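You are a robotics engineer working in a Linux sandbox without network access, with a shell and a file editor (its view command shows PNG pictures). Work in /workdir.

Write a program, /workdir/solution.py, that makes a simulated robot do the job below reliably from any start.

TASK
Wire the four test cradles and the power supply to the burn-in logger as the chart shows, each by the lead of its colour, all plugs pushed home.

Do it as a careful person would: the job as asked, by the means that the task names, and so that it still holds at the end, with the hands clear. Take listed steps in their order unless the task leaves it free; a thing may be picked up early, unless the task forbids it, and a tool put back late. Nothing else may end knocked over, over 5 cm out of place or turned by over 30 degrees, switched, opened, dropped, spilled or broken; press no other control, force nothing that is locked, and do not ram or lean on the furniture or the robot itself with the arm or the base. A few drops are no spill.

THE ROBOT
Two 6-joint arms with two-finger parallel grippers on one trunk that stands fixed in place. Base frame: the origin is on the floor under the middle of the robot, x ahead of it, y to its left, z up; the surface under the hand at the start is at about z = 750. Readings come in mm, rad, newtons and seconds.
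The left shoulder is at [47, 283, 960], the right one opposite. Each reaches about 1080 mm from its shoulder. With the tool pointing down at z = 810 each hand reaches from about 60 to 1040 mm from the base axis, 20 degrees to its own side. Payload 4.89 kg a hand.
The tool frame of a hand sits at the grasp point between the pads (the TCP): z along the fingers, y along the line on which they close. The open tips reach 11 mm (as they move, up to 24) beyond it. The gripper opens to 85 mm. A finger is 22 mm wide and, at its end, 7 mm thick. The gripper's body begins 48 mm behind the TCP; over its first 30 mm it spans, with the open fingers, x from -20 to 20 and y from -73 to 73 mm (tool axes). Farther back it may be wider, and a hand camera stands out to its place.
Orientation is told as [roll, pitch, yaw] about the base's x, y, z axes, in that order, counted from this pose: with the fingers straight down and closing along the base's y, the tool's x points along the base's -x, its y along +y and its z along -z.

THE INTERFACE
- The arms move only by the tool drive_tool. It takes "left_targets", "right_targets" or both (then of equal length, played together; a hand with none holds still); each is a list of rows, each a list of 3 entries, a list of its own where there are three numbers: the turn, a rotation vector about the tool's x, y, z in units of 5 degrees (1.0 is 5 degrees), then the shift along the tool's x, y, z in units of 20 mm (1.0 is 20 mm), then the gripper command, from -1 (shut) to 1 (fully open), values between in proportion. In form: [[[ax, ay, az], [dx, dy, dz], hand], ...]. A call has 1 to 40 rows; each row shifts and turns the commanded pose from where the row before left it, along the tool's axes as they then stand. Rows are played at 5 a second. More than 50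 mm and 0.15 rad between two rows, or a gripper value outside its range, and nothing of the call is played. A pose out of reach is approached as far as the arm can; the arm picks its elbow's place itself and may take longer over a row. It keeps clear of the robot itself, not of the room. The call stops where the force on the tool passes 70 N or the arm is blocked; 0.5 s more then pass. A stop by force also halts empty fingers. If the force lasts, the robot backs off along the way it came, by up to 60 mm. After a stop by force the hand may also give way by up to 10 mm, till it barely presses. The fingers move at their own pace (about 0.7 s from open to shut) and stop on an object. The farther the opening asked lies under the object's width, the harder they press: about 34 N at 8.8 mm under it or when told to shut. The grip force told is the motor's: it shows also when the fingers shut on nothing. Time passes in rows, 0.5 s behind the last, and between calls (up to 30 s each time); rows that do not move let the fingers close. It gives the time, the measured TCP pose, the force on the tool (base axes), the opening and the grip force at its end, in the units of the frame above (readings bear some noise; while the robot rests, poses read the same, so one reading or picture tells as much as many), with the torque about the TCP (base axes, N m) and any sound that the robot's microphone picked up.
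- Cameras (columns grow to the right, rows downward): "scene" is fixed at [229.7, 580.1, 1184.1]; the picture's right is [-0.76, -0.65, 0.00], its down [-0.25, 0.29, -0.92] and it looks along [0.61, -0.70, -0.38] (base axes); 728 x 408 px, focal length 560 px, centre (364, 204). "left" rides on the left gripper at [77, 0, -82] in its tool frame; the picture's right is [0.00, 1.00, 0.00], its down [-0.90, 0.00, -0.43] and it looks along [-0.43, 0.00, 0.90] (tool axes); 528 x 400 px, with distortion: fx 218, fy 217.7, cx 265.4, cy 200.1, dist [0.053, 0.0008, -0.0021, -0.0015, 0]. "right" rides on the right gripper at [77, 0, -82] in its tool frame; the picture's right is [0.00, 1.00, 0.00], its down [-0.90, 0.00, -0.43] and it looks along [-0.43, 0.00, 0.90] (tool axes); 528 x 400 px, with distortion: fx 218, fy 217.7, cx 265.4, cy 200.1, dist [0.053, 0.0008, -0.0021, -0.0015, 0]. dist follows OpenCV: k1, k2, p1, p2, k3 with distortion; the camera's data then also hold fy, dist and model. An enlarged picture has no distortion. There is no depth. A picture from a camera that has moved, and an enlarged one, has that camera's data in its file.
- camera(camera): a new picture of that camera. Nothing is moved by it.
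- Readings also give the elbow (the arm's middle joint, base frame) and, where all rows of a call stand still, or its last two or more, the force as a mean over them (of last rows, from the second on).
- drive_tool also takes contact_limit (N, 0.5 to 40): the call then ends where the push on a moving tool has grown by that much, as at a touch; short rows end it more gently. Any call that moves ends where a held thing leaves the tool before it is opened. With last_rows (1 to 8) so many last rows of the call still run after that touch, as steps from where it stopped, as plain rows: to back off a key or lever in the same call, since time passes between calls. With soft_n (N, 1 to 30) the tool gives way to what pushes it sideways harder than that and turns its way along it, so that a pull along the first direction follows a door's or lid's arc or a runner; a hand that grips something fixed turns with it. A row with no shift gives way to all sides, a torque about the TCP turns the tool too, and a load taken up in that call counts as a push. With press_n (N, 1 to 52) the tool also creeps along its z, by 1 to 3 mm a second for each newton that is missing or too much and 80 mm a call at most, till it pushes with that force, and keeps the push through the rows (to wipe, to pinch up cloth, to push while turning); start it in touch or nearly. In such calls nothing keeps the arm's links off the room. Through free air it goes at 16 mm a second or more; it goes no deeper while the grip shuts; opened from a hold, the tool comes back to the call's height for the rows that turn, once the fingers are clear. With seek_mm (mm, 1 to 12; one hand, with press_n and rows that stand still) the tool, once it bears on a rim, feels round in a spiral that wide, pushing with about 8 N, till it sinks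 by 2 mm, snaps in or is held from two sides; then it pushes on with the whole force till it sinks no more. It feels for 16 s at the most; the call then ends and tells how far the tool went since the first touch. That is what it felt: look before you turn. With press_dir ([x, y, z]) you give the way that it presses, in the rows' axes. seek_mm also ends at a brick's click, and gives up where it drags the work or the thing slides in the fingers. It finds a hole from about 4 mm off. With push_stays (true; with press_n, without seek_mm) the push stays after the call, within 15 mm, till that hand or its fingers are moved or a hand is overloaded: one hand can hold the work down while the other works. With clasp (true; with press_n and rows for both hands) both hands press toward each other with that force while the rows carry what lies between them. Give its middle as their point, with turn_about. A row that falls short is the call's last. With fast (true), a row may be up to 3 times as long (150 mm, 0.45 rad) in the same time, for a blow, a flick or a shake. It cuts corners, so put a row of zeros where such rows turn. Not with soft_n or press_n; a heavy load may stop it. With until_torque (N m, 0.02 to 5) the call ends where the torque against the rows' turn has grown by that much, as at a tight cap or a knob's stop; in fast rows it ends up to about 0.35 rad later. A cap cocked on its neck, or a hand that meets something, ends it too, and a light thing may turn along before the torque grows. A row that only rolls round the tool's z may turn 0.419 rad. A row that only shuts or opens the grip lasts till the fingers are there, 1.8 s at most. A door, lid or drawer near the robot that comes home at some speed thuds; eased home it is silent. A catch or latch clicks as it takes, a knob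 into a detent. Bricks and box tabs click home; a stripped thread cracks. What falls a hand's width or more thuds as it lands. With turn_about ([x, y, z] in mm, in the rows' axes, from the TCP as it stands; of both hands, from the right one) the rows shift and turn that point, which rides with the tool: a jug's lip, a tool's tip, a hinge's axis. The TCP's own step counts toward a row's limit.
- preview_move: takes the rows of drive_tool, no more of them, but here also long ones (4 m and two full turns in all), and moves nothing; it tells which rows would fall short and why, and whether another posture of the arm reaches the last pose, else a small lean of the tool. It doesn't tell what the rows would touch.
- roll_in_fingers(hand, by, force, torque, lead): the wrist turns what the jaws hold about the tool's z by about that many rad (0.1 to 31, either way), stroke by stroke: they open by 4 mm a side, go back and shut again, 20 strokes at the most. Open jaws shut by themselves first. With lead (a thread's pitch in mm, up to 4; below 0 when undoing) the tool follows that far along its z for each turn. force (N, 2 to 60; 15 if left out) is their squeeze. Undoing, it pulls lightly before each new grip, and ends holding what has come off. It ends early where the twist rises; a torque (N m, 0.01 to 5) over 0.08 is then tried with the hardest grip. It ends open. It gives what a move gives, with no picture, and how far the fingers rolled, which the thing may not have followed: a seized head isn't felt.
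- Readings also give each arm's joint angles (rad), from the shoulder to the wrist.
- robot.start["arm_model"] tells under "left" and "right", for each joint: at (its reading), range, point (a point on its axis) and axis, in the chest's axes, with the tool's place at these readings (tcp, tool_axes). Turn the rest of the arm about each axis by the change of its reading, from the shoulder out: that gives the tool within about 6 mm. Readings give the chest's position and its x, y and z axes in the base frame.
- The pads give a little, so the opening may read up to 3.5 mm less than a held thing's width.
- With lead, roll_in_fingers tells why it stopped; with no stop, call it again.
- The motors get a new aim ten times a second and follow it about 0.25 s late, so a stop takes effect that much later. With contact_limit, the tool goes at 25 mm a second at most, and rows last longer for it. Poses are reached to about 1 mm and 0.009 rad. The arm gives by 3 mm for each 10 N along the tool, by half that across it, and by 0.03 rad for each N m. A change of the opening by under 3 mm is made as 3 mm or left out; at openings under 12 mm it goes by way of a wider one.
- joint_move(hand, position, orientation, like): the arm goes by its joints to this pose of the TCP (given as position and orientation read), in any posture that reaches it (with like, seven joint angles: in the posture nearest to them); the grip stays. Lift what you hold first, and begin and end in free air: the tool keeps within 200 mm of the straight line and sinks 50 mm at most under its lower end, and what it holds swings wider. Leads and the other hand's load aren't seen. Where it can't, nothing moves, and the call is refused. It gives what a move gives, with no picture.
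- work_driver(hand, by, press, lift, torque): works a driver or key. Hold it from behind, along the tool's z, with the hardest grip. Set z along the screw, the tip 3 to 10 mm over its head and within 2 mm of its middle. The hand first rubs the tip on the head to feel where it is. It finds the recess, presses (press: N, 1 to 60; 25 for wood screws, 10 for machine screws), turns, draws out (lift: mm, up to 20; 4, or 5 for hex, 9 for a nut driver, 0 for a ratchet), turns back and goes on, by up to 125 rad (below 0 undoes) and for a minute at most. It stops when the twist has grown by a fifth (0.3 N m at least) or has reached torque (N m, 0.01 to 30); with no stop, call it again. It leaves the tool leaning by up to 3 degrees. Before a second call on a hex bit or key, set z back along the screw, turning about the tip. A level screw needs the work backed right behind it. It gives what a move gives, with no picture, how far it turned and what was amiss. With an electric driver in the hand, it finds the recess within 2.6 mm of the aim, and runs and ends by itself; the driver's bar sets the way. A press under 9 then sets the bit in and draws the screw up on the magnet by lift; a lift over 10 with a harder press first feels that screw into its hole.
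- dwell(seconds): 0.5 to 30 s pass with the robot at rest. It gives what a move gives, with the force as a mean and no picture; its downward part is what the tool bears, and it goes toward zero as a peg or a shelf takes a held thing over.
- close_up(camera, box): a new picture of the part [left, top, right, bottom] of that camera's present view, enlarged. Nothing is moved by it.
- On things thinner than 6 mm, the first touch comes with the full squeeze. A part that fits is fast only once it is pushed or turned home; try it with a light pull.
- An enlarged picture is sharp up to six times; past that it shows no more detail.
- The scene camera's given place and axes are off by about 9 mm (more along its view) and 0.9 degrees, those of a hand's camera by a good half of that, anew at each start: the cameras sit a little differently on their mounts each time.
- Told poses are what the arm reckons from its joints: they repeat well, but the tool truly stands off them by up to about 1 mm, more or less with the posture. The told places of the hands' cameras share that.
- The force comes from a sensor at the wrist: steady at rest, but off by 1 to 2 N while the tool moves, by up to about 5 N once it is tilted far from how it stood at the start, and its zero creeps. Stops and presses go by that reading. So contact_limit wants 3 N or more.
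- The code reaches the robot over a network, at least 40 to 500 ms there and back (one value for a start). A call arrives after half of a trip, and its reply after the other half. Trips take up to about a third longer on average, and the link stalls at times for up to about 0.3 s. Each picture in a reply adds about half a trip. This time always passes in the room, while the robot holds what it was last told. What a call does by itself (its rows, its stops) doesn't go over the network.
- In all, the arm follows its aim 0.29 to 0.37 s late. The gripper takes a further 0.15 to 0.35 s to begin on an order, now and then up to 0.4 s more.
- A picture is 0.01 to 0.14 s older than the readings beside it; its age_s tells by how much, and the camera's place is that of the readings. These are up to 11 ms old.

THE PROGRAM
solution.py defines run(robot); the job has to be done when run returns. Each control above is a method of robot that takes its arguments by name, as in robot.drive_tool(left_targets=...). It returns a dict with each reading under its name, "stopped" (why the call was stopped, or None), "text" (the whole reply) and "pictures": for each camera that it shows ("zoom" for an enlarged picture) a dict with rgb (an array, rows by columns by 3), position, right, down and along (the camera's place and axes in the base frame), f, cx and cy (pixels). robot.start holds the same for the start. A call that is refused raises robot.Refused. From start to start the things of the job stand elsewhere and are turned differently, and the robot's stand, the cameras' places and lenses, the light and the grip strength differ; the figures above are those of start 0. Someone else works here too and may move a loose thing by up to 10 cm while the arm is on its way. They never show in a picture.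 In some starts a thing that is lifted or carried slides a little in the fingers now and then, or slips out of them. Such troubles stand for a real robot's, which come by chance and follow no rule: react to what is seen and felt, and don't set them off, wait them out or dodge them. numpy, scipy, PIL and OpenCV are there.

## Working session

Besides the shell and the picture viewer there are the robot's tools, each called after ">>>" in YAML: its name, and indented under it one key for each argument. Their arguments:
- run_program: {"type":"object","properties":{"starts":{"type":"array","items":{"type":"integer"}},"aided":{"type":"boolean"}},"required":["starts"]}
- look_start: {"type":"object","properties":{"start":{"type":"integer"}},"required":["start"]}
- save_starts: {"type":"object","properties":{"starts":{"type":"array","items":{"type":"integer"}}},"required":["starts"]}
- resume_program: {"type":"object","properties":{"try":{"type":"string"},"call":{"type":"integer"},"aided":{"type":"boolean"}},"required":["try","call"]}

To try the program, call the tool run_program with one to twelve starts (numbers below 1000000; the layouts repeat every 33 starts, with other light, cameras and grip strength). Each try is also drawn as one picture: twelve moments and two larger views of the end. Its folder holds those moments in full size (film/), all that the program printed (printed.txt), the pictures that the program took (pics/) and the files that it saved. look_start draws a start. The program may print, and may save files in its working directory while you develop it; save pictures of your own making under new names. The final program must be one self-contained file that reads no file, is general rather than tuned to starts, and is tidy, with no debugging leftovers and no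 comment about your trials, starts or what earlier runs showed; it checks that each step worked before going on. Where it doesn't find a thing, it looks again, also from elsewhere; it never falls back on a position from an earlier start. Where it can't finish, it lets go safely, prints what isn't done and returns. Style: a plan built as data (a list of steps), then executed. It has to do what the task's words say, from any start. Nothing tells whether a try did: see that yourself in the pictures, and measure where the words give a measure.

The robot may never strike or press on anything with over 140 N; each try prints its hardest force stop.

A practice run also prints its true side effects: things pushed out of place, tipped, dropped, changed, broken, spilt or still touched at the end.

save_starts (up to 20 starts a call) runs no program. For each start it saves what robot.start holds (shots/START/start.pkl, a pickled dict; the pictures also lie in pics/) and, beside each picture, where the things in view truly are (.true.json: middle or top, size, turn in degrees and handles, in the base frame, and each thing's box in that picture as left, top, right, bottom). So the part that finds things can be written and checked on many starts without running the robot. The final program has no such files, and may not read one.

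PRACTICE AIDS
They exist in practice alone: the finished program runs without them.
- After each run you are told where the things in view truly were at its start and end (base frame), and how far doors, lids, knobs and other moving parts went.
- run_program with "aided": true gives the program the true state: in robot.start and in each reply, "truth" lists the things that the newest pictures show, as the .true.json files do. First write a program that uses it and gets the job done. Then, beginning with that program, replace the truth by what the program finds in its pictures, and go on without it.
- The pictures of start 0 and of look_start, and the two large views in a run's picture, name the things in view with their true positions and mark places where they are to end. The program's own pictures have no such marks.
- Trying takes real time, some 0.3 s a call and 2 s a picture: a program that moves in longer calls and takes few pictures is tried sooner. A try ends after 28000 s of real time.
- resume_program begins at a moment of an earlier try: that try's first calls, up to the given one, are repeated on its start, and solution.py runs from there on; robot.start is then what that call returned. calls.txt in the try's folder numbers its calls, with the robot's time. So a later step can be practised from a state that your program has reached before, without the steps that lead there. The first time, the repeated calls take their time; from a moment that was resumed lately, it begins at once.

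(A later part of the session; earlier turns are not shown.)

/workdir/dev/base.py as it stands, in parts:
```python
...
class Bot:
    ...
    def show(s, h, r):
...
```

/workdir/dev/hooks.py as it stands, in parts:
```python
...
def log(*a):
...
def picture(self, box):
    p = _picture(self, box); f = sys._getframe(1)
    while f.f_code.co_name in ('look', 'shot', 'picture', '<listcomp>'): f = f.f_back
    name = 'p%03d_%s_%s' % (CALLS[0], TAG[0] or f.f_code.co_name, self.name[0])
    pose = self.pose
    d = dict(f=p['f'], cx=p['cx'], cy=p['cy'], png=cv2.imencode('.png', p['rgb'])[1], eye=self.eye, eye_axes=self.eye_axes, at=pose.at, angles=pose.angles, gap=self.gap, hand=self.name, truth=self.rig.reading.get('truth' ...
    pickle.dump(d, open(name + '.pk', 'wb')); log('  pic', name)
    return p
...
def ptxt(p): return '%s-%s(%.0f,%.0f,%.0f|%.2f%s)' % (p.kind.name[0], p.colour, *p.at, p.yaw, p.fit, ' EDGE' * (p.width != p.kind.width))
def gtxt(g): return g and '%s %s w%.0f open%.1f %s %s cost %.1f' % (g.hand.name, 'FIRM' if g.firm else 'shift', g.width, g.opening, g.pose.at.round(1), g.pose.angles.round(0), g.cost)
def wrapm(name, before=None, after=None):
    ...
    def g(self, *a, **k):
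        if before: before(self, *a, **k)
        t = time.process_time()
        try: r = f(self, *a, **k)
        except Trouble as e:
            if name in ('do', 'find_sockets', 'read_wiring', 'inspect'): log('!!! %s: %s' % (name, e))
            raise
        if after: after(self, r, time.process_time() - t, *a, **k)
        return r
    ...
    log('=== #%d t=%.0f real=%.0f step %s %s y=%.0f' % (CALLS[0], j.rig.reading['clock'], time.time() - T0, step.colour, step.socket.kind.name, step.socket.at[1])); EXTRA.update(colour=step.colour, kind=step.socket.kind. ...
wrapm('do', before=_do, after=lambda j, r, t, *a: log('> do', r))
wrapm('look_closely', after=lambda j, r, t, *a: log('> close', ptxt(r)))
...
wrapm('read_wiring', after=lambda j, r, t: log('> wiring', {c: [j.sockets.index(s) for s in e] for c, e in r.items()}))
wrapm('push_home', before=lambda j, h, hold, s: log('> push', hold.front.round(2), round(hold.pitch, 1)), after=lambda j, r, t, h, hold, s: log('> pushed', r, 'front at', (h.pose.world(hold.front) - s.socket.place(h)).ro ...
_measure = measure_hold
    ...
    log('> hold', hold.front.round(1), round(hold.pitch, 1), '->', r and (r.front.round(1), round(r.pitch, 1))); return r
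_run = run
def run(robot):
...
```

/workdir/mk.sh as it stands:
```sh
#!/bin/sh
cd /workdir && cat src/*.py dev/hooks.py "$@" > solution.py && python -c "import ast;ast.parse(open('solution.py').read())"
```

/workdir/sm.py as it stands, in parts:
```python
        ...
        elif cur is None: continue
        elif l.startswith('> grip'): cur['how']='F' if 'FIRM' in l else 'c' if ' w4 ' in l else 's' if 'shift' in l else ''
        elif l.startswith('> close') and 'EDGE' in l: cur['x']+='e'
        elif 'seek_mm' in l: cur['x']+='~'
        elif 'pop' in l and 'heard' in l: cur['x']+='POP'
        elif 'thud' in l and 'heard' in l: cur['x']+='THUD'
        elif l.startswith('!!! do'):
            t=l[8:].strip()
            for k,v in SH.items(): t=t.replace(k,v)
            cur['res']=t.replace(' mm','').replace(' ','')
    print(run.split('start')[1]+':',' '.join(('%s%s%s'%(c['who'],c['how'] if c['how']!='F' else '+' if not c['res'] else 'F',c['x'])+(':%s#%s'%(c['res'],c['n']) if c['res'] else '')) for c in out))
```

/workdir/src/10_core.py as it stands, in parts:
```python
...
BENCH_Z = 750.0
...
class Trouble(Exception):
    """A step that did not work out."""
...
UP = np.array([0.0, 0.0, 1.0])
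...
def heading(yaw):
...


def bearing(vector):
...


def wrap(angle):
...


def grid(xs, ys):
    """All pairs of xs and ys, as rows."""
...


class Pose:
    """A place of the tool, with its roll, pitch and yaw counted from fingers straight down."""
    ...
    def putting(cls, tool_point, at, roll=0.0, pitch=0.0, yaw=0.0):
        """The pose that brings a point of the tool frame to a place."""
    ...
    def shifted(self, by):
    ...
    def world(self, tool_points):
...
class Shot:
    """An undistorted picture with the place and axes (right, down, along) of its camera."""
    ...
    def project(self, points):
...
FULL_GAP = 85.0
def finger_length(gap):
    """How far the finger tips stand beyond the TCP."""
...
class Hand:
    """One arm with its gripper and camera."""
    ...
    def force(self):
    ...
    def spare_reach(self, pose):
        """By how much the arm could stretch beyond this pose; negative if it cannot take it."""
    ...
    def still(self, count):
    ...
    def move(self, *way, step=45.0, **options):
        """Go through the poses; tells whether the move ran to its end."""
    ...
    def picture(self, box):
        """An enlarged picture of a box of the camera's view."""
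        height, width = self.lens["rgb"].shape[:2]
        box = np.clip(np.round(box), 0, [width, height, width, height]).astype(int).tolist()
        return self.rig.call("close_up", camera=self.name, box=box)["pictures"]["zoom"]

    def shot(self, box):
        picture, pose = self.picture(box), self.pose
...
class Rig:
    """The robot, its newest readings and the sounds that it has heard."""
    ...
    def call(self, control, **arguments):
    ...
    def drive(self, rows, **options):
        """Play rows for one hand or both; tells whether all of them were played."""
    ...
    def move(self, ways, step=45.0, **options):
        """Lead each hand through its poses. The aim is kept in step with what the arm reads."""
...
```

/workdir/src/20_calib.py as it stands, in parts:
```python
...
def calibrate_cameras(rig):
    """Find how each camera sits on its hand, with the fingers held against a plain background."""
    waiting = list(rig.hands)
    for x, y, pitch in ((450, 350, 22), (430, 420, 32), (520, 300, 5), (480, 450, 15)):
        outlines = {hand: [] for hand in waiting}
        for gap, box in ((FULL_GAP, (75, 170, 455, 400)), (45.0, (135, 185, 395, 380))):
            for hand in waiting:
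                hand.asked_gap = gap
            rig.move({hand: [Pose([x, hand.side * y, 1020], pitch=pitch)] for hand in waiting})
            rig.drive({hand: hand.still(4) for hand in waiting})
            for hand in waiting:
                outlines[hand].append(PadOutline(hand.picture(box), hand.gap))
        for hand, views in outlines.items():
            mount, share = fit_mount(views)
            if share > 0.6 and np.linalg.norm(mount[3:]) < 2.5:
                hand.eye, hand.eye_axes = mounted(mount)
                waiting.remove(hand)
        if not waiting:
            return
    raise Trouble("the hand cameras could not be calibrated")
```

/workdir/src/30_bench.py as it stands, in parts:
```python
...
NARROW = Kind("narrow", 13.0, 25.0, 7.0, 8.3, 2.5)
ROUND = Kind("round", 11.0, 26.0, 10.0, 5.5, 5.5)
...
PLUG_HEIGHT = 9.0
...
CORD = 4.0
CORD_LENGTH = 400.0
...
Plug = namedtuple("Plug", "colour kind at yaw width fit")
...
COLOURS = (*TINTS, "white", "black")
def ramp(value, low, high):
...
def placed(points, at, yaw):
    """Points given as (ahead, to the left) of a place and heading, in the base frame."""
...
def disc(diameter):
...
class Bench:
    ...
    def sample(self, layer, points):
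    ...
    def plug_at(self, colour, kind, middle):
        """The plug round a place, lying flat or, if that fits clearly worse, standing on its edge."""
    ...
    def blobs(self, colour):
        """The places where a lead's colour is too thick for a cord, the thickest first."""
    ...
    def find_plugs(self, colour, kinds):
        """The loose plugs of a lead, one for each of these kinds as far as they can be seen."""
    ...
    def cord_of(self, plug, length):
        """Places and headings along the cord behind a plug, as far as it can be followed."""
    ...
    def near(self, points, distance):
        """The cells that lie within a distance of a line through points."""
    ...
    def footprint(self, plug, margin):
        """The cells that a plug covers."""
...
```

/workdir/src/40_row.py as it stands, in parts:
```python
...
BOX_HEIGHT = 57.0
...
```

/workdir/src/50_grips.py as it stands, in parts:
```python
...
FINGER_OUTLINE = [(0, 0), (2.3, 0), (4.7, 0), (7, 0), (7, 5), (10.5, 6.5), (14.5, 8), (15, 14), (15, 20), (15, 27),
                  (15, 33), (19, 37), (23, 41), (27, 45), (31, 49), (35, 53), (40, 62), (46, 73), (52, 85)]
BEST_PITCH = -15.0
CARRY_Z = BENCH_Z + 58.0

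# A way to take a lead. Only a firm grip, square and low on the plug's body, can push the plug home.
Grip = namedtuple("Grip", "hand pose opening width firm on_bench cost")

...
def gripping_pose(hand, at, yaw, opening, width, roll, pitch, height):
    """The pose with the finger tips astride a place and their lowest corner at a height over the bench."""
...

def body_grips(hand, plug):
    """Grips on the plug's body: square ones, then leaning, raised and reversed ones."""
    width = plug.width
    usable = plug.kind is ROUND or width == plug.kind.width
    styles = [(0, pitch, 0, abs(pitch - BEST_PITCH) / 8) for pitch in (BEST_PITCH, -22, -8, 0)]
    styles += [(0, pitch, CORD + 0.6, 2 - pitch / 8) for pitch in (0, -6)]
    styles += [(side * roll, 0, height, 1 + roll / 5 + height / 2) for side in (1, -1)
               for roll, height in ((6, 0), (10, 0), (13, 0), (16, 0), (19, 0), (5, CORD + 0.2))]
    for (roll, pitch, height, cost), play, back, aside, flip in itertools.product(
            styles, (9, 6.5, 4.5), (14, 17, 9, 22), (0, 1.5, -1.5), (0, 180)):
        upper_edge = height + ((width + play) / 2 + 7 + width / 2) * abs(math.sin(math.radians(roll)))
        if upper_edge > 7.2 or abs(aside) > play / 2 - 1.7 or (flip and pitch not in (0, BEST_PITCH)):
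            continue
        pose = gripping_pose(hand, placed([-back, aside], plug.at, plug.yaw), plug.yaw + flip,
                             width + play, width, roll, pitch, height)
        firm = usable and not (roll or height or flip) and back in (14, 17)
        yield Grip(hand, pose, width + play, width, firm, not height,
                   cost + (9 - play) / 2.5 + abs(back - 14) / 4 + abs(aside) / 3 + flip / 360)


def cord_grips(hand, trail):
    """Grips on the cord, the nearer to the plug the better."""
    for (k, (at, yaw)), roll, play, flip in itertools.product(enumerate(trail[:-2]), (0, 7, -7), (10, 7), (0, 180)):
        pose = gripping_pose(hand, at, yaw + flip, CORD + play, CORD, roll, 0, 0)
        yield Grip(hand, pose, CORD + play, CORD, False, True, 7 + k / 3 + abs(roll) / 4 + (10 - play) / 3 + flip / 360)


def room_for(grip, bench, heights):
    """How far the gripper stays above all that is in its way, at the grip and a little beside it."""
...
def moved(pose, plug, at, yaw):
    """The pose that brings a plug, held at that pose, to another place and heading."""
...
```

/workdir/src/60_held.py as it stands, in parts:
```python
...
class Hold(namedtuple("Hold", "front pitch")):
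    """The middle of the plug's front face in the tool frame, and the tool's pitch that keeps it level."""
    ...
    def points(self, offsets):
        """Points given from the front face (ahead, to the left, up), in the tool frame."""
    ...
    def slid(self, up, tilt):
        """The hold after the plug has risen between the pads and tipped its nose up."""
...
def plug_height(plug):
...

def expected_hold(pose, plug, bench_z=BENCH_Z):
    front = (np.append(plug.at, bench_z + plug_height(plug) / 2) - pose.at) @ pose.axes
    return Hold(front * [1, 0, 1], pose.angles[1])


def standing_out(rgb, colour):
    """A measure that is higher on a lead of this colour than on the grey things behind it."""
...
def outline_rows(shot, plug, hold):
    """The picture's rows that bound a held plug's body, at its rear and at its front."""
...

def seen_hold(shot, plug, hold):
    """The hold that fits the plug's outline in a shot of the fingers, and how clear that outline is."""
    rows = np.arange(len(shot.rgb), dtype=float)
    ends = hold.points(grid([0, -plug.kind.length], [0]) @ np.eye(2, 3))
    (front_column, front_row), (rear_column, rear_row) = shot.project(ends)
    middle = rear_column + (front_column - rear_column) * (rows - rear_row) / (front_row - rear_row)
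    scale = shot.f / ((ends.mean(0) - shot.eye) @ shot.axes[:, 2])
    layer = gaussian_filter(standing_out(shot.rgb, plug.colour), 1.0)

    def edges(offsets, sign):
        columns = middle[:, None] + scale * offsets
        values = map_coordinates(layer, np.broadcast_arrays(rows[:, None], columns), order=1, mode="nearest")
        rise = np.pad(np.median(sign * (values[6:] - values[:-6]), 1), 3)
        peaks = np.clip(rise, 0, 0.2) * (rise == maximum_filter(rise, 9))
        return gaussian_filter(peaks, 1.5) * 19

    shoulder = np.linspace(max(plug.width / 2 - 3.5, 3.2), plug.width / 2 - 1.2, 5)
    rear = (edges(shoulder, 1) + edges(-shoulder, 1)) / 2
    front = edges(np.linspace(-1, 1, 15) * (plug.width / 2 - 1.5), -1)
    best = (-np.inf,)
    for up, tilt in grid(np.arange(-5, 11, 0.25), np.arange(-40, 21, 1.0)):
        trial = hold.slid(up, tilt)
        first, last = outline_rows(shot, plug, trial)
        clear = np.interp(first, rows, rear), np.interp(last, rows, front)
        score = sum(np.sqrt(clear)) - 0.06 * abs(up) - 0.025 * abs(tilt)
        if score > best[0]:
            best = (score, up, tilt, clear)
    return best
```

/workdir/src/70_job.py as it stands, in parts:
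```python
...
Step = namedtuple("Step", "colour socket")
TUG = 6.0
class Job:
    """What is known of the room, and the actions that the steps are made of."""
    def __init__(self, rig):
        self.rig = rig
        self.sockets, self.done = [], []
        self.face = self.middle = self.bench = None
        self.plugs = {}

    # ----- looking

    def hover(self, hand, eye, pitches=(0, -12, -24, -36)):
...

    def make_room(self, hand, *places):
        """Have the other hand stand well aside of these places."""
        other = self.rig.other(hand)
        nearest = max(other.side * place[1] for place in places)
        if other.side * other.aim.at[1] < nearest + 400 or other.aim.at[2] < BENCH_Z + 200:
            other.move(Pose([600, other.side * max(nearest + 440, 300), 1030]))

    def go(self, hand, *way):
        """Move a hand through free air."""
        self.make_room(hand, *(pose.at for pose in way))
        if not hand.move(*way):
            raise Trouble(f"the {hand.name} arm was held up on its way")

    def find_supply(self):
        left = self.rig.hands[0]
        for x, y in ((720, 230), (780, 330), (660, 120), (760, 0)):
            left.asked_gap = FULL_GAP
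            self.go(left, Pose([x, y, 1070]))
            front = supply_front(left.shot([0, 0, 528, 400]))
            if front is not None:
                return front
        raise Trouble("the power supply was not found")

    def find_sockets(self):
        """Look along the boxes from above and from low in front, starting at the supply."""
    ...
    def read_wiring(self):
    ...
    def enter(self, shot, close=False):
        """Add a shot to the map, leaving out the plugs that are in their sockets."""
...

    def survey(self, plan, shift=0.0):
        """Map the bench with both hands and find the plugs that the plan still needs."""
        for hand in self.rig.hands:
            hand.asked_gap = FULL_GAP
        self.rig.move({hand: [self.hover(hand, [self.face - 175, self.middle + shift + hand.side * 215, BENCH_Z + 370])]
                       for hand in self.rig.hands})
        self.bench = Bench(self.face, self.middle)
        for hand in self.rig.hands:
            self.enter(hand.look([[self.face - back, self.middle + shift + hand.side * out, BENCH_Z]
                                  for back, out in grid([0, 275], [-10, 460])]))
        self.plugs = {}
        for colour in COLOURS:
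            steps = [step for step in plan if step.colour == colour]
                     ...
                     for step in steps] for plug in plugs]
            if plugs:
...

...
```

```bash
cd /workdir; python - <<'E'
s=open('src/60_held.py').read()
s=s.replace('''def expected_hold(pose, plug, bench_z=BENCH_Z):
    front = (np.append(plug.at, bench_z + plug_height(plug) / 2) - pose.at) @ pose.axes
    return Hold(front * [1, 0, 1], pose.angles[1])
''','''def expected_hold(pose, plug, bench_z=BENCH_Z):
    """How a plug that lies on the bench comes to sit in fingers that close at this pose."""
    front = (np.append(plug.at, bench_z + plug_height(plug) / 2) - pose.at) @ pose.axes
    across = np.append(heading(pose.angles[2] + 90), 0.0) @ pose.axes
    return Hold(front - across * front[1] / across[1], pose.angles[1])
''')
old=s[s.index("def seen_hold"):]
new='''def seen_hold(hand, plug, hold):
    """The hold that fits the plug's outline in a picture of the fingers, starting from an expected one."""
    shot = Shot(hand.picture([198, 190, 330, 290]), hand.eye, hand.eye_axes)
    layer = gaussian_filter(standing_out(shot.rgb, plug.colour), 1.0)
    rows = np.arange(len(layer), dtype=float)
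    ends = hold.points([[0, 0, 0], [-plug.kind.length, 0, 0]])
    middle = np.polyval(np.polyfit(*shot.project(ends).T[::-1], 1), rows)
    scale = shot.f / ((ends.mean(0) - shot.eye) @ shot.axes[:, 2])

    def edges(offsets, sign):
        columns = middle[:, None] + scale * offsets
        values = map_coordinates(layer, np.broadcast_arrays(rows[:, None], columns), order=1, mode="nearest")
        rise = np.pad(np.median(sign * (values[6:] - values[:-6]), 1), 3)
        return 19 * gaussian_filter(np.clip(rise, 0, 0.2) * (rise == maximum_filter(rise, 9)), 1.5)

    shoulder = np.linspace(max(plug.width / 2 - 3.5, 3.2), plug.width / 2 - 1.2, 5)
    rear = (edges(shoulder, 1) + edges(-shoulder, 1)) / 2
    front = edges(np.linspace(-1, 1, 15) * (plug.width / 2 - 1.5), -1)

    def fit(slide):
        first, last = outline_rows(shot, plug, hold.slid(*slide))
        return (math.sqrt(np.interp(first, rows, rear)) + math.sqrt(np.interp(last, rows, front))
                - abs(slide) @ [0.06, 0.02])

    return hold.slid(*max(grid(np.arange(-5, 11, 0.25), np.arange(-40, 21, 1.0)), key=fit))
'''
s=s.replace(old,new); open('src/60_held.py','w').write(s)

s=open('src/50_grips.py').read()
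s=s.replace("(15, 33), (19, 37), (23, 41), (27, 45), (31, 49), (35, 53), (40, 62), (46, 73), (52, 85)]",
            "(15, 33), (19, 37), (23, 40), (27, 43), (32, 44), (37, 51), (41, 60), (46, 73), (52, 85)]")
s=s.replace('''# A way to take a lead. Only a firm grip, square and low on the plug's body, can push the plug home.
Grip = namedtuple("Grip", "hand pose opening width firm on_bench cost")''','''# A way to take a lead, with the finger tips at a height over the bench. A firm grip can push the plug home.
Grip = namedtuple("Grip", "hand pose opening width height firm cost")''')
old=s[s.index("def body_grips"):s.index("def cord_grips")]
new='''def regripped(grip, opening, roll, height, aside=0.0):
    """The pose of a grip with another opening, lean and height, moved sideways to the left."""
    _, pitch, yaw = grip.pose.angles
    at = placed([0, aside], grip.pose.world([0, 0, finger_length(grip.width)]), yaw)
    return gripping_pose(grip.hand, at, yaw, opening, grip.width, roll, pitch, height)


def body_grips(hand, plug):
    """Grips on the plug's body: square ones, then raised, leaning and reversed ones."""
    width = plug.width
    styles = [(0, pitch, 0, abs(pitch - BEST_PITCH) / 8) for pitch in (BEST_PITCH, -22, -8, 0)]
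    styles += [(0, pitch, CORD + 0.6, 4.5 - pitch / 8) for pitch in (0, -6)]
    styles += [(side * roll, 0, height, 3 + roll / 5 + height / 2) for side in (1, -1)
               for roll, height in ((6, 0), (10, 0), (13, 0), (16, 0), (19, 0), (21, 0), (5, CORD + 0.2))]
    for (roll, pitch, height, cost), play, back, aside, flip in itertools.product(
            styles, (9, 6.5, 4.5), (14.5, 17, 9, 22, 3), (0, 1.5, -1.5), (0, 180)):
        upper_edge = height + (width + 9) * abs(math.sin(math.radians(roll)))
        if upper_edge > 7.3 or abs(aside) > play / 2 - 1.7 or (flip and pitch not in (0, BEST_PITCH)):
            continue
        pose = gripping_pose(hand, placed([-back, aside], plug.at, plug.yaw), plug.yaw + flip,
                             width + play, width, roll, pitch, height)
        yield Grip(hand, pose, width + play, width, height, not flip and 14 < back < 20,
                   cost + (9 - play) / 2.5 + abs(back - 14.5) / 4 + abs(aside) / 3 + flip / 360)


'''
s=s.replace(old,new)
s=s.replace("yield Grip(hand, pose, CORD + play, CORD, False, True, 7 +","yield Grip(hand, pose, CORD + play, CORD, 0, False, 7 +")
open('src/50_grips.py','w').write(s)

s=open('src/10_core.py').read()
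s=s.replace('''        box = np.clip(np.round(box), 0, [width, height, width, height]).astype(int).tolist()
        return self.rig.call("close_up", camera=self.name, box=box)["pictures"]["zoom"]''','''        box = np.clip(np.round(box), 0, [width, height, width, height]).astype(int)
        if min(box[2:] - box[:2]) < 20:
            raise Trouble("the place is out of the camera's view")
        return self.rig.call("close_up", camera=self.name, box=box.tolist())["pictures"]["zoom"]''')
open('src/10_core.py','w').write(s)
s=open('src/20_calib.py').read()
s=s.replace("((450, 350, 22), (430, 420, 32), (520, 300, 5), (480, 450, 15))","((450, 350, 22), (430, 300, 32), (520, 300, 5), (480, 240, 15))")
open('src/20_calib.py','w').write(s)

s=open('src/70_job.py').read()
old=s[s.index("    def make_room"):s.index("    def find_supply")]
new='''    def make_room(self, hand, *places):
        """Have the other hand draw back towards the robot unless it is well clear of these places."""
        other = self.rig.other(hand)
        nearest = max(other.side * place[1] for place in places)
        if other.aim.at[0] > 450 and (other.side * other.aim.at[1] < nearest + 420 or other.aim.at[2] < BENCH_Z + 200):
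            other.move(Pose([430, other.side * 340, 1040]))

    def go(self, hand, *way):
        """Move a hand through free air, if need be by way of a place nearer to its shoulder."""
        self.make_room(hand, *(pose.at for pose in way))
        if hand.move(*way):
            return
        inward = np.append(70 * heading(bearing(hand.shoulder - hand.aim.at)), 0.0)
        if not hand.move(hand.aim.shifted(inward), way[0].shifted(inward), *way):
            raise Trouble(f"the {hand.name} arm was held up on its way")

'''
s=s.replace(old,new)
old=s[s.index("        self.plugs = {}\n        for colour in COLOURS:"):]
new='''        self.match_plugs(plan)

    def match_plugs(self, plan):
        """Find in the map the plug for each step."""
        self.plugs = {}
        for colour in COLOURS:
            steps = [step for step in plan if step.colour == colour]
            plugs = self.bench.find_plugs(colour, [step.socket.kind for step in steps]) if steps else []
            cost = [[np.sum((plug.at - step.socket.at[:2]) ** 2) + 1e9 * (plug.kind is not step.socket.kind)
                     for step in steps] for plug in plugs]
            if plugs:
                self.plugs.update({steps[k]: plugs[j] for j, k in zip(*linear_sum_assignment(cost))})

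    def look_down(self, hand, place, corners):
        """Map the bench between some corners afresh, from close above a place."""
        poses = [Pose.putting(hand.eye, np.array([min(place[0] - 25 + 3.5 * pitch, self.face - 50), place[1],
                                                  BENCH_Z + 225 + pitch]), pitch=pitch) for pitch in (0, -10, -20, -28)]
        hand.asked_gap = FULL_GAP
        self.go(hand, next((pose for pose in poses if hand.spare_reach(pose) > 30), poses[-1]))
        self.enter(hand.look([[x, y, BENCH_Z] for x, y in corners]), close=True)

    def search(self, plan, shift):
        """Go over the bench from close by, for plugs that the survey did not show."""
        for out in (330, 110, -110, -330):
            place = np.array([self.face - 130, self.middle + out + shift])
            self.look_down(self.rig.hands[int(place[1] < 0)], place, place + grid([-110, 130], [-150, 150]))
        self.match_plugs(plan)

    def look_closely(self, hand, plug, kinds):
        """The plug as it is seen from just above it."""
        middle = placed([-plug.kind.length / 2, 0], plug.at, plug.yaw)
        self.look_down(hand, middle, placed([-30, 0], middle, plug.yaw) + grid([-70, 70], [-95, 95]))
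        fits = [self.bench.plug_at(plug.colour, kind, blob) for blob in self.bench.blobs(plug.colour)
                for kind in kinds if np.linalg.norm(blob - middle) < 40]
        best = max(fits, key=lambda fit: fit.fit + 0.08 * (fit.kind is plug.kind), default=None)
        if best is None or best.fit < 0.5:
            raise Trouble("the plug is not where it was")
        return best

    # ----- choosing

    def heights(self, plug, trail=(), cords=True):
        """How high things stand on the bench, but for a plug and a stretch of its cord."""
        bench = self.bench
        own = bench.footprint(plug, 2.3)
        if len(trail):
            own |= bench.near([at for at, _ in trail], CORD / 2 + 2.3)
        loose = np.zeros(own.shape, np.float32)
        for colour, likeness in bench.likeness.items():
            there = gaussian_filter(likeness, 0.8) > 0.5
            height = np.full(own.shape, CORD)
            across = there & bench.footprint(plug, -1.5)
            if colour != plug.colour and colour in COLOURS and across.sum() > 20:
                height[bench.near(bench.cells[across].mean(0), 25)] = PLUG_HEIGHT + CORD
            for step in self.done:
                if step.colour == colour:
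                    away = np.linalg.norm(bench.cells - step.socket.at[:2] + [36, 0], axis=2)
                    height = np.maximum(height, 44 * ramp(-away, -100, -15))
            loose = np.maximum(loose, height * there * cords)
        thick = cv2.morphologyEx((~own & (loose > 0)).astype(np.uint8), cv2.MORPH_OPEN, disc(9))
        loose = np.maximum(loose, thick * PLUG_HEIGHT)
        for other in self.plugs.values():
            if other.colour != plug.colour:
                loose = np.maximum(loose, bench.footprint(other, 0) * PLUG_HEIGHT)
        heights = np.pad(loose * ~own, ((0, 220), (0, 0))).astype(np.float32)
        beyond = bench.corner[0] + np.arange(len(heights))[:, None] - self.face
        sides = bench.cells[0, :, 1]
        heights[(beyond >= 0) & (sides < self.sockets[0].at[1] + 45) & (sides > self.sockets[-1].at[1] - 55)] = BOX_HEIGHT
        for socket in self.sockets:
            aside = abs(sides - socket.at[1])
            if socket.kind is NARROW:
                heights[(beyond > 8) & (aside < 50)] = 105
            if any(step.socket is socket for step in self.done):
                heights[(beyond > -40) & (beyond < 0) & (aside < socket.kind.width / 2 + 3)] = socket.at[2] - BENCH_Z + 8
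        heights[beyond.ravel() > 80] = 300
        return heights, cv2.dilate(heights, disc(5))

    def reaches(self, hand, hold, socket):
        return hand.spare_reach(hold.pose(socket.place(hand) + [8, 0, 0])) > 12

    def best_grip(self, plug, socket, tried):
        """The best way to take a plug: a grip that can push it home, else one that can move it."""
        def style(grip):
            return grip.firm, grip.width, grip.height, *np.round(grip.pose.angles[:2])

        def rated(grip):
            far = grip.hand.side * (socket.at[1] if grip.firm else plug.at[1]) < 0
            return grip._replace(cost=grip.cost + 0.7 * far + 8 * (not grip.firm) + 3 * used[style(grip)])

        def best_of(grips, heights, extra):
            best = None
            for grip in sorted(map(rated, grips), key=lambda grip: grip.cost):
                if best and best.cost <= grip.cost + extra:
                    break
                spare = min(grip.hand.spare_reach(grip.pose.shifted(UP * up)) for up in (0, 70))
                if spare < 10 or (grip.firm and not self.reaches(grip.hand, expected_hold(grip.pose, plug), socket)):
                    continue
                exact, wide = room_for(grip, self.bench, heights)
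                cost = grip.cost + extra + 2 * (wide < -0.1) + 1.5 * (spare < 35)
                if exact >= -0.1 and (best is None or cost < best.cost):
                    best = grip._replace(cost=cost)
            return best

        used = Counter(map(style, tried))
        body = [grip for hand in self.rig.hands for grip in body_grips(hand, plug)]
        body += [grip._replace(firm=False) for grip in body if grip.firm]
        best = best_of(body, self.heights(plug), 0)
        if best is None or best.cost > 15:
            trail = self.bench.cord_of(plug, 200)
            cord = [grip for hand in self.rig.hands for grip in cord_grips(hand, trail)]
            choice = [best, best_of(cord, self.heights(plug, trail), 0),
                      best_of(body, self.heights(plug, cords=False), 22)]
            best = min(filter(None, choice), key=lambda grip: grip.cost, default=None)
        return best

    def free_spot(self, grip, plug, socket):
        """The pose that lays a plug down where it can be taken by an arm that reaches its socket.

        A cord that is pushed buckles and twists its plug over, so spots that pull it are preferred.
        """
        bench = self.bench
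        own = (bench.likeness[plug.colour] > 0.2) & bench.near(plug.at, 90)
        blocked = (self.heights(plug)[0][:len(own)] > 0) & ~own | ~bench.top
        room = cv2.distanceTransform((~blocked).astype(np.uint8), cv2.DIST_L2, 5)
        places = bench.cells[50:245:6, 110:-110:6].reshape(-1, 2)
        middle, anchor = placed([[-plug.kind.length / 2, 0], [-150, 0]], plug.at, plug.yaw)
        distance, taut = (np.linalg.norm(places - point, axis=1) for point in (middle, anchor))
        cost = 6 * np.maximum(30 - bench.sample(room, places), 0) + distance / 4 + 100 * (distance < 20)
        cost += np.linalg.norm(places - socket.at[:2], axis=1) / 10 + 0.6 * np.maximum(135 - taut, 0)
        for other in self.plugs.values():
            if other.colour == plug.colour and np.linalg.norm(other.at - plug.at) > 40:
                cost += np.maximum(np.linalg.norm(places - other.at, axis=1) - CORD_LENGTH - 40, 0) / 4
        for step in self.done:
            span = np.linalg.norm(places - step.socket.at[:2], axis=1)
            cost += 2 * np.maximum(100 - span, 0) + (step.colour == plug.colour) * 5 * np.maximum(span - 360, 0)
        for k in np.argsort(cost)[:2000]:
            along = plug.yaw + np.clip(wrap(bearing(places[k] - anchor) - plug.yaw), -60, 60)
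            for yaw in along - np.sign(along) * np.array([0, 40, 80]):
                laid = plug._replace(at=places[k] + heading(yaw) * plug.kind.length / 2, yaw=yaw)
                pose = moved(grip.pose, plug, laid.at, yaw)
                retakes = (next(body_grips(hand, laid)) for hand in self.rig.hands)
                if (grip.hand.spare_reach(pose.shifted(UP * 60)) > 15 and any(
                        again.hand.spare_reach(again.pose.shifted(UP * 70)) > 20
                        and self.reaches(again.hand, expected_hold(again.pose, laid), socket) for again in retakes)):
                    return pose
        raise Trouble("there is no free spot for the plug")

    def urgency(self, step):
        """Plugs near the boxes come first, and last those that would come to lie over another plug.

        A lead's narrow end goes before its wide one, which is less easily twisted over by the cord.
        """
        if step not in self.plugs:
            return -100.0
        plug, mouth = self.plugs[step], step.socket.at[:2]
        nearness = plug.at[0]
        if plug.kind is NARROW:
            nearness = 15 + max(other.at[0] for other in self.plugs.values() if other.colour == plug.colour)
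        others = np.array([other.at for key, other in self.plugs.items() if key != step] + [self.bench.corner])
        way = np.sign(mouth[1] - plug.at[1]) if abs(mouth[1] - plug.at[1]) > 150 else 0
        way = way or -np.sign(heading(plug.yaw)[1])
        strand = mouth + np.array([[-10, 0], [-55, 0], [-80, 40 * way], [-90, 110 * way]])
        covered, buried = (self.bench.sample(self.bench.near(line, 40), others).sum() for line in (strand, strand[:2]))
        return (nearness - self.face) / 50 - 0.6 * covered - 3 * buried

    # ----- acting

    def take(self, grip):
        """Close the fingers on the lead; gives the bench's height as the arm reckons it."""
        hand, roll = grip.hand, grip.pose.angles[0]
        hand.asked_gap = grip.opening
        back = np.array([max(grip.pose.at[0] - self.face + 60, 0), 0, 0])
        high = [grip.pose.shifted(UP * up - back) for up in (110, 90, 70)]
        self.go(hand, next((pose for pose in high if hand.spare_reach(pose) > 15), high[-1]),
                grip.pose.shifted(UP * (55 if grip.pose.at[0] > self.face - 70 else 20)))
        self.idle_force = hand.force
        for up, step in ((6, 45), (0 if grip.height else -0.8, 2)):
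            self.feel(hand, grip.pose.shifted(UP * up), step, 2.0)
        short = hand.pose.at[2] - grip.pose.at[2]
        if short + grip.height > (1.5 if grip.width == CORD else 5.8):
            raise Trouble("the fingers met something on their way down")
        ground = short if short < 2 and not grip.height and (hand.force - self.idle_force)[2] > 1.5 else 0.0
        if abs(roll) > 11:
            # Fingers that lean this far would pop the plug out: draw it aside and straighten up first.
            opening, side = grip.width + 2, -np.sign(roll)
            hand.grip(opening)
            way = [regripped(grip, opening, lean, short + 0.3, side * aside)
                   for lean, aside in ((roll, 0), (roll, 9), (roll / 2, 17))]
            hand.move(*way, step=3, contact_limit=15)
        hand.grip(0.0)
        return BENCH_Z + ground

    def feel(self, hand, goal, step, steady):
        """Move towards a pose until a lasting force is felt; tells whether it was reached."""
        for _ in range(4):
            gap = hand.gap
            if hand.move(goal, step=step, contact_limit=TUG):
                return True
            if hand.gap < gap - 1.5 or np.linalg.norm(hand.force - self.idle_force) > steady:
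                break
        return False

    def carry(self, hand, *way):
        width = hand.gap
        for goal in way:
            if not self.feel(hand, goal, 45, TUG - 1.5):
                raise Trouble("the plug was held back" if hand.gap > min(width, PLUG_HEIGHT) - 1.5 else "the plug slipped out")

    def lifted(self, pose):
        """The way up to carrying height and clear of the boxes."""
        up = Pose([*pose.at[:2], CARRY_Z + finger_length(PLUG_HEIGHT)], *pose.angles)
        return [up] + [up.shifted([self.face - 70 - up.at[0], 0, 0])] * int(up.at[0] > self.face - 70)

    def release(self, hand, play=6.0):
        hand.grip(min(hand.gap + play, FULL_GAP))
        hand.move(hand.aim.shifted(UP * 25), contact_limit=8)
        hand.move(hand.aim.shifted([min(self.face - 60 - hand.aim.at[0], 0), 0, 70]))

    def square_up(self, grip, plug):
        """Take a tilted plug anew with the hand leaning to either side, until it lies flat between the pads."""
        hand, opening = grip.hand, plug.kind.width + 7
        for roll in (15, -15):
            pose = regripped(grip, opening, roll, 0.5)
            if room_for(grip._replace(pose=pose, opening=opening), self.bench, self.heights(plug, cords=False))[0] < 0:
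                continue
            hand.grip(opening)
            self.feel(hand, pose, 2, 3.0)
            hand.grip(0.0)
            if hand.gap < plug.kind.width + 1:
                return

    def topple(self, grip, plug, first_side):
        """Tip over a plug that stands on its edge; tells whether there was room for that."""
        hand, opening = grip.hand, PLUG_HEIGHT + 10
        level = grip._replace(pose=Pose.putting([0, 0, finger_length(grip.width)], grip.pose.world(
            [0, 0, finger_length(grip.width)]), yaw=grip.pose.angles[2]), opening=opening)
        heights = self.heights(plug, cords=False)
        for side in (first_side, -first_side):
            way = [regripped(level, PLUG_HEIGHT, side * lean, height, -side * aside)
                   for lean, height, aside in ((0, 7.5, 0), (25, 4.5, 4), (50, 3.5, 8))]
            away = way[-1].shifted(-30 * way[-1].axes[:, 2])
            if (min(hand.spare_reach(pose) for pose in (*way, away)) > 10
                    and min(room_for(level._replace(pose=pose), self.bench, heights)[0] for pose in way) > -3):
                hand.grip(opening)
                self.feel(hand, way[0], 3, 3.0)
                hand.grip(0.0)
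                hand.move(*way[1:], step=3, contact_limit=10)
                hand.grip(opening)
                hand.move(hand.aim.shifted([*(away.at - way[-1].at)[:2], 8]), step=3, contact_limit=10)
                hand.move(hand.aim.shifted(UP * 70), contact_limit=10)
                hand.move(Pose(hand.aim.at + UP * 40, yaw=hand.aim.angles[2]))
                return True
        return False

    def put_down(self, grip, plug, socket):
        """Carry a held plug to a free spot and leave it there."""
        hand, spot = grip.hand, self.free_spot(grip, plug, socket)
        if abs(spot.angles[0]) > 11:
            spot = regripped(grip._replace(pose=spot), grip.width + 2, spot.angles[0] / 2, 0)
        self.make_room(hand, hand.aim.at, spot.at)
        self.carry(hand, *self.lifted(hand.aim), self.lifted(spot)[0])
        for up, step in ((10, 45), (0.7, 2.5)):
            self.feel(hand, spot.shifted(UP * up), step, 2.0)
        self.release(hand)

    def push_home(self, hand, plug, expected, socket):
        """Push the held plug into its socket; tells whether it snapped home."""
        kind, mouth = socket.kind, socket.place(hand)
        heard, hold = len(self.rig.sounds), expected

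        def at(gap):
            return hold.pose(mouth - [gap, 0, 0])

        def gap():
            return mouth[0] - hand.pose.world(hold.front)[0]

        def home():
            if gap() < kind.shell - 2.5 and not snapped():
                hand.move(hand.aim.shifted([14, 0, 0]), step=2, contact_limit=25)
            return snapped()

        def snapped():
            return any("snap" in sound for sound in self.rig.sounds[heard:]) and gap() < 5

        for look, seek in ((False, 0), (True, 4), (False, 6), (True, 6)):
            hold = seen_hold(hand, plug, expected) if look else expected
            if not -32 < hold.pitch < 6:
                continue
            hand.move(at(kind.shell + 7), at(kind.shell + 2), step=3)
            hand.move(at(-7), step=2, contact_limit=20 if seek else 15)
            if home():
                return True
            if seek:
                hand.move(at(kind.shell + 1.5), step=4)
                self.rig.drive({hand: hand.still(10)}, press_n=25, seek_mm=seek, press_dir=hand.aim.axes[0].tolist())
                hand.aim = hand.pose
                if home():
                    return True
            hand.move(hand.aim.shifted([gap() - kind.shell - 7, 0, 0]), step=4)
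            if hand.gap < plug.width - 2:
                raise Trouble("the plug slipped out")
        return False

    def plug_in(self, hand, plug, hold, socket):
        """Carry a held plug to its socket and push it home; tells whether that worked."""
        mouth = socket.place(hand)
        self.make_room(hand, hand.aim.at, mouth)
        way = self.lifted(hand.aim)
        ready = hold.pose(np.append(mouth[:2] - [60, 0], CARRY_Z))
        if (ready.at - way[-1].at)[:2] @ heading(plug.yaw) < -40:
            # Turning first lets the cord follow in a loop instead of buckling.
            turned = Pose(way[-1].at + 0.2 * (ready.at - way[-1].at), *(0.8 * ready.angles + 0.2 * way[-1].angles))
            way += [turned] * (hand.spare_reach(turned) > 10)
        self.carry(hand, *way, ready, hold.pose(mouth - [30, 0, -4]), hold.pose(mouth - [plug.kind.shell + 7, 0, 0]))
        if not self.push_home(hand, plug, hold, socket):
            self.carry(hand, hand.aim.shifted([-25, 0, 8]))
            return False
        hand.move(hand.aim.shifted([-0.1 * abs(hand.force[0]), 0, 0]))
        self.release(hand)
        return True

    def let_go(self):
        """Lay down what a hand holds and lift both hands clear."""
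        for hand in self.rig.hands:
            pose = hand.aim = hand.pose
            if hand.asked_gap == 0 and hand.gap > 1.5 and pose.at[2] > BENCH_Z + 40:
                self.feel(hand, pose.shifted([min(self.face - 100 - pose.at[0], 0), 0, 0]), 45, TUG)
                self.feel(hand, hand.aim.shifted(UP * (BENCH_Z + 28 - hand.aim.at[2])), 4, TUG)
            if pose.at[2] < BENCH_Z + 120:
                self.release(hand)

    def attempt(self, step, plan, tried):
        """Work on a step's plug; gives the step that got done, or None if the plug was only moved."""
        if step not in self.plugs:
            self.search(plan, 55 * (len(tried) % 3 - 1))
        if step not in self.plugs:
            raise Trouble("the plug was not found")
        ends = {other.socket.kind: other for other in (*plan, step) if other.colour == step.colour}
        plug = self.plugs[step]
        grip = self.best_grip(plug, step.socket, tried)
        plug = self.look_closely(grip.hand if grip else self.rig.hands[int(plug.at[1] < 0)], plug, list(ends))
        step = ends[plug.kind]
        grip = self.best_grip(plug, step.socket, tried)
        if grip is None:
            raise Trouble("there is no room for the fingers")
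        tried.append(grip)
        hand, kind = grip.hand, plug.kind
        bench_z = self.take(grip)
        if hand.gap < (1.5 if grip.width == CORD else PLUG_HEIGHT - 1.5):
            raise Trouble("the fingers missed the plug")
        if grip.width != CORD:
            if abs(hand.gap - math.hypot(kind.width, PLUG_HEIGHT)) < 1.1 and kind is not ROUND:
                self.square_up(grip, plug)
            if hand.gap < PLUG_HEIGHT + 1 and kind is not ROUND:
                if self.topple(grip, plug, (-1) ** len(tried)):
                    return None
            elif grip.firm and abs(hand.gap - kind.width) < 1 or kind is ROUND and grip.firm and hand.gap < kind.width:
                plug = plug._replace(width=min(kind.width, PLUG_HEIGHT, key=lambda width: abs(width - hand.gap)))
                if self.plug_in(hand, plug, expected_hold(hand.pose, plug, bench_z), step.socket):
                    return step
                self.put_down(grip, plug, step.socket)
                raise Trouble("the plug did not go in")
        self.put_down(grip, plug, step.socket)
        return None

    def execute(self, plan):
        """Work off the steps. One that fails waits for the others and is then tried another way."""
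        tried, failures = defaultdict(list), Counter()
        moved_last = None
        while plan and min(failures[step] for step in plan) < 7:
            self.survey(plan)
            step = max(plan, key=lambda step: self.urgency(step) - 1.0 * failures[step] + 10 * (step == moved_last))
            moved_last = None
            try:
                done = self.attempt(step, plan, tried[step])
            except Trouble:
                failures[step] += 1
                self.let_go()
                continue
            if done:
                plan.remove(done)
                self.done.append(done)
            else:
                failures[step] += 0.5
                moved_last = step if failures[step] < 2 else None


def run(robot):
    job = Job(Rig(robot))
    calibrate_cameras(job.rig)
    job.find_sockets()
    plan = [Step(colour, socket) for colour, ends in job.read_wiring().items() for socket in ends]
    job.execute(plan)
    job.survey(plan)
    for step in plan:
        print(f"not done: the {step.socket.kind.name} {step.colour} plug is not in its socket")
'''
s=s.replace(old,new)
s=s.replace("        self.plugs = {}\n\n    # ----- looking","        self.plugs = {}\n        self.idle_force = np.zeros(3)\n\n    # ----- looking")
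s=s.replace("def survey(self, plan, shift=0.0):","def survey(self, plan):").replace("self.middle + shift + hand.side * 215","self.middle + hand.side * 215").replace("self.middle + shift + hand.side * out","self.middle + hand.side * out")
open('src/70_job.py','w').write(s)

s=open('dev/hooks.py').read()
s=s.replace("('look', 'shot', 'picture', '<listcomp>')","('look', 'shot', 'picture', '<listcomp>', 'look_down')")
s=s.replace("if name in ('do', 'find_sockets', 'read_wiring', 'inspect'): log('!!! %s: %s' % (name, e))","if name in ('attempt', 'find_sockets', 'read_wiring', 'inspect'): log('!!! %s: %s' % (name.replace('attempt', 'do'), e))")
s=s.replace("wrapm('do', before=_do, after=lambda j, r, t, *a: log('> do', r))","wrapm('attempt', before=_do, after=lambda j, r, t, *a: log('> do', bool(r)))\nfor n in ('topple', 'square_up', 'put_down', 'search'): wrapm(n, after=lambda j, r, t, *a, n=n: log('> ' + n, r, [h.gap for h in j.rig.hands]))\nwrapm('take', after=lambda j, r, t, g: log('> took %.1f' % g.hand.gap, 'ground %.1f' % (r - BENCH_Z)))")
s=s.replace("'%s %s w%.0f open%.1f %s %s cost %.1f' % (g.hand.name, 'FIRM' if g.firm else 'shift', g.width, g.opening, g.pose.at.round(1), g.pose.angles.round(0), g.cost)","'%s %s w%.0f open%.1f %s %s h%.0f cost %.1f' % (g.hand.name, 'FIRM' if g.firm else 'shift', g.width, g.opening, g.pose.at.round(1), g.pose.angles.round(0), g.height, g.cost)")
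i=s.index("wrapm('push_home'"); j=s.index("_run = run")
s=s[:i]+'''wrapm('push_home', before=lambda j, h, p, hold, s: log('> push', hold.front.round(2), round(hold.pitch, 1)), after=lambda j, r, t, h, p, hold, s: log('> pushed', r, 'front at', (h.pose.world(hold.front) - s.place(h)).round(1)))
_measure = seen_hold
def seen_hold(hand, plug, hold):
    EXTRA.update(hold=(hold.front, hold.pitch)); TAG[0] = 'measure_hold'; r = _measure(hand, plug, hold); TAG[0] = ''
    log('> hold', hold.front.round(1), round(hold.pitch, 1), '->', r.front.round(1), round(r.pitch, 1)); return r
'''+s[j:]
open('dev/hooks.py','w').write(s)

s=open('sm.py').read()
s=s.replace("SH={","SH={'the fingers missed the plug':'MISS',")
s=s.replace("elif l.startswith('> grip'): cur['how']='F' if 'FIRM' in l else 'c' if ' w4 ' in l else 's' if 'shift' in l else ''",
"""elif l.startswith('> grip'):
            m=re.search(r'\\[\\s*(\\S+)[^\\[]*\\] h(\\d) cost (\\S+)',l)
            cur['how']=('F' if 'FIRM' in l else 'c' if ' w4 ' in l else 's' if 'shift' in l else '')
            cur['sty']=(('r%d'%abs(float(m[1])) if abs(float(m[1]))>1 else '')+('^' if m[2]!='0' else '')+('!' if float(m[3])>21.9 else '')) if m else ''
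        elif l.startswith('> took'): cur['gap']=l.split()[2]
        elif l.startswith('> topple'): cur['x']+='T' if 'True' in l else 't'
        elif l.startswith('> square_up'): cur['x']+='Q'
        elif l.startswith('> search'): cur['x']+='S'
        elif l.startswith('> hold'): cur['x']+='h'
        elif l.startswith('> do False') and cur['how']=='F': cur['how']='F('+cur.get('gap','')+')'
        elif 'leant' in l and 'LEANT' not in cur['x']: cur['x']+='LEANT'""")
s=s.replace("('%s%s%s'%(c['who'],c['how'] if c['how']!='F' else '+' if not c['res'] else 'F',c['x'])+(':%s#%s'%(c['res'],c['n']) if c['res'] else ''))","('%s%s%s%s'%(c['who'],c['how'] if c['how']!='F' else '+' if not c['res'] else 'F',c.get('sty',''),c['x'])+(':'+c['res'] if c['res'] else '')+('#'+c['n'] if c['res'] or c['x'] or c['how']!='F' else ''))")
open('sm.py','w').write(s)
E
./mk.sh; cat > dev/t2.py <<'E'
exec(open('/workdir/dev/ld.py').read())
class H:
    side=1; shoulder=np.array([47,283,960.]); wrist_yaw=Hand.wrist_yaw
plug=Plug('black',ROUND,np.array([830.,200]),90,11,1)
g=[g for g in body_grips(H(),plug) if g.pose.angles[0]==-19][0]
print(g.pose.at,g.pose.axes[:,2])
side=-np.sign(-19)
for lean,aside in ((-19,0),(-19,9),(-9.5,17)):
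    p=regripped(g,13,lean,0.3,side*aside); print(p.world([0,0,24.2]),p.world([[0,s*13.5,24.2] for s in (1,-1)])[:,2],expected_hold(p,plug))
p=regripped(g,9,50,3.5,-8); print(p.at,p.axes[:,2],p.world([0,0,24.2]))
E
python dev/t2.py
```

```text
[822.09 185.5  778.51] [ 0.33 -0.   -0.95]
[829.97 185.5  754.79] [750.39 759.18] Hold(front=array([-14.5 ,   0.  ,  24.51]), pitch=np.float64(0.0))
[820.97 185.5  754.79] [750.39 759.18] Hold(front=array([-14.5 ,   0.  ,  24.51]), pitch=np.float64(0.0))
[812.98 185.5  752.63] [750.4  754.85] Hold(front=array([-14.5,   0. ,  22.3]), pitch=np.float64(0.0))
[856.61 185.5  777.93] [-0.77  0.   -0.64] [838.08 185.5  762.37]
```

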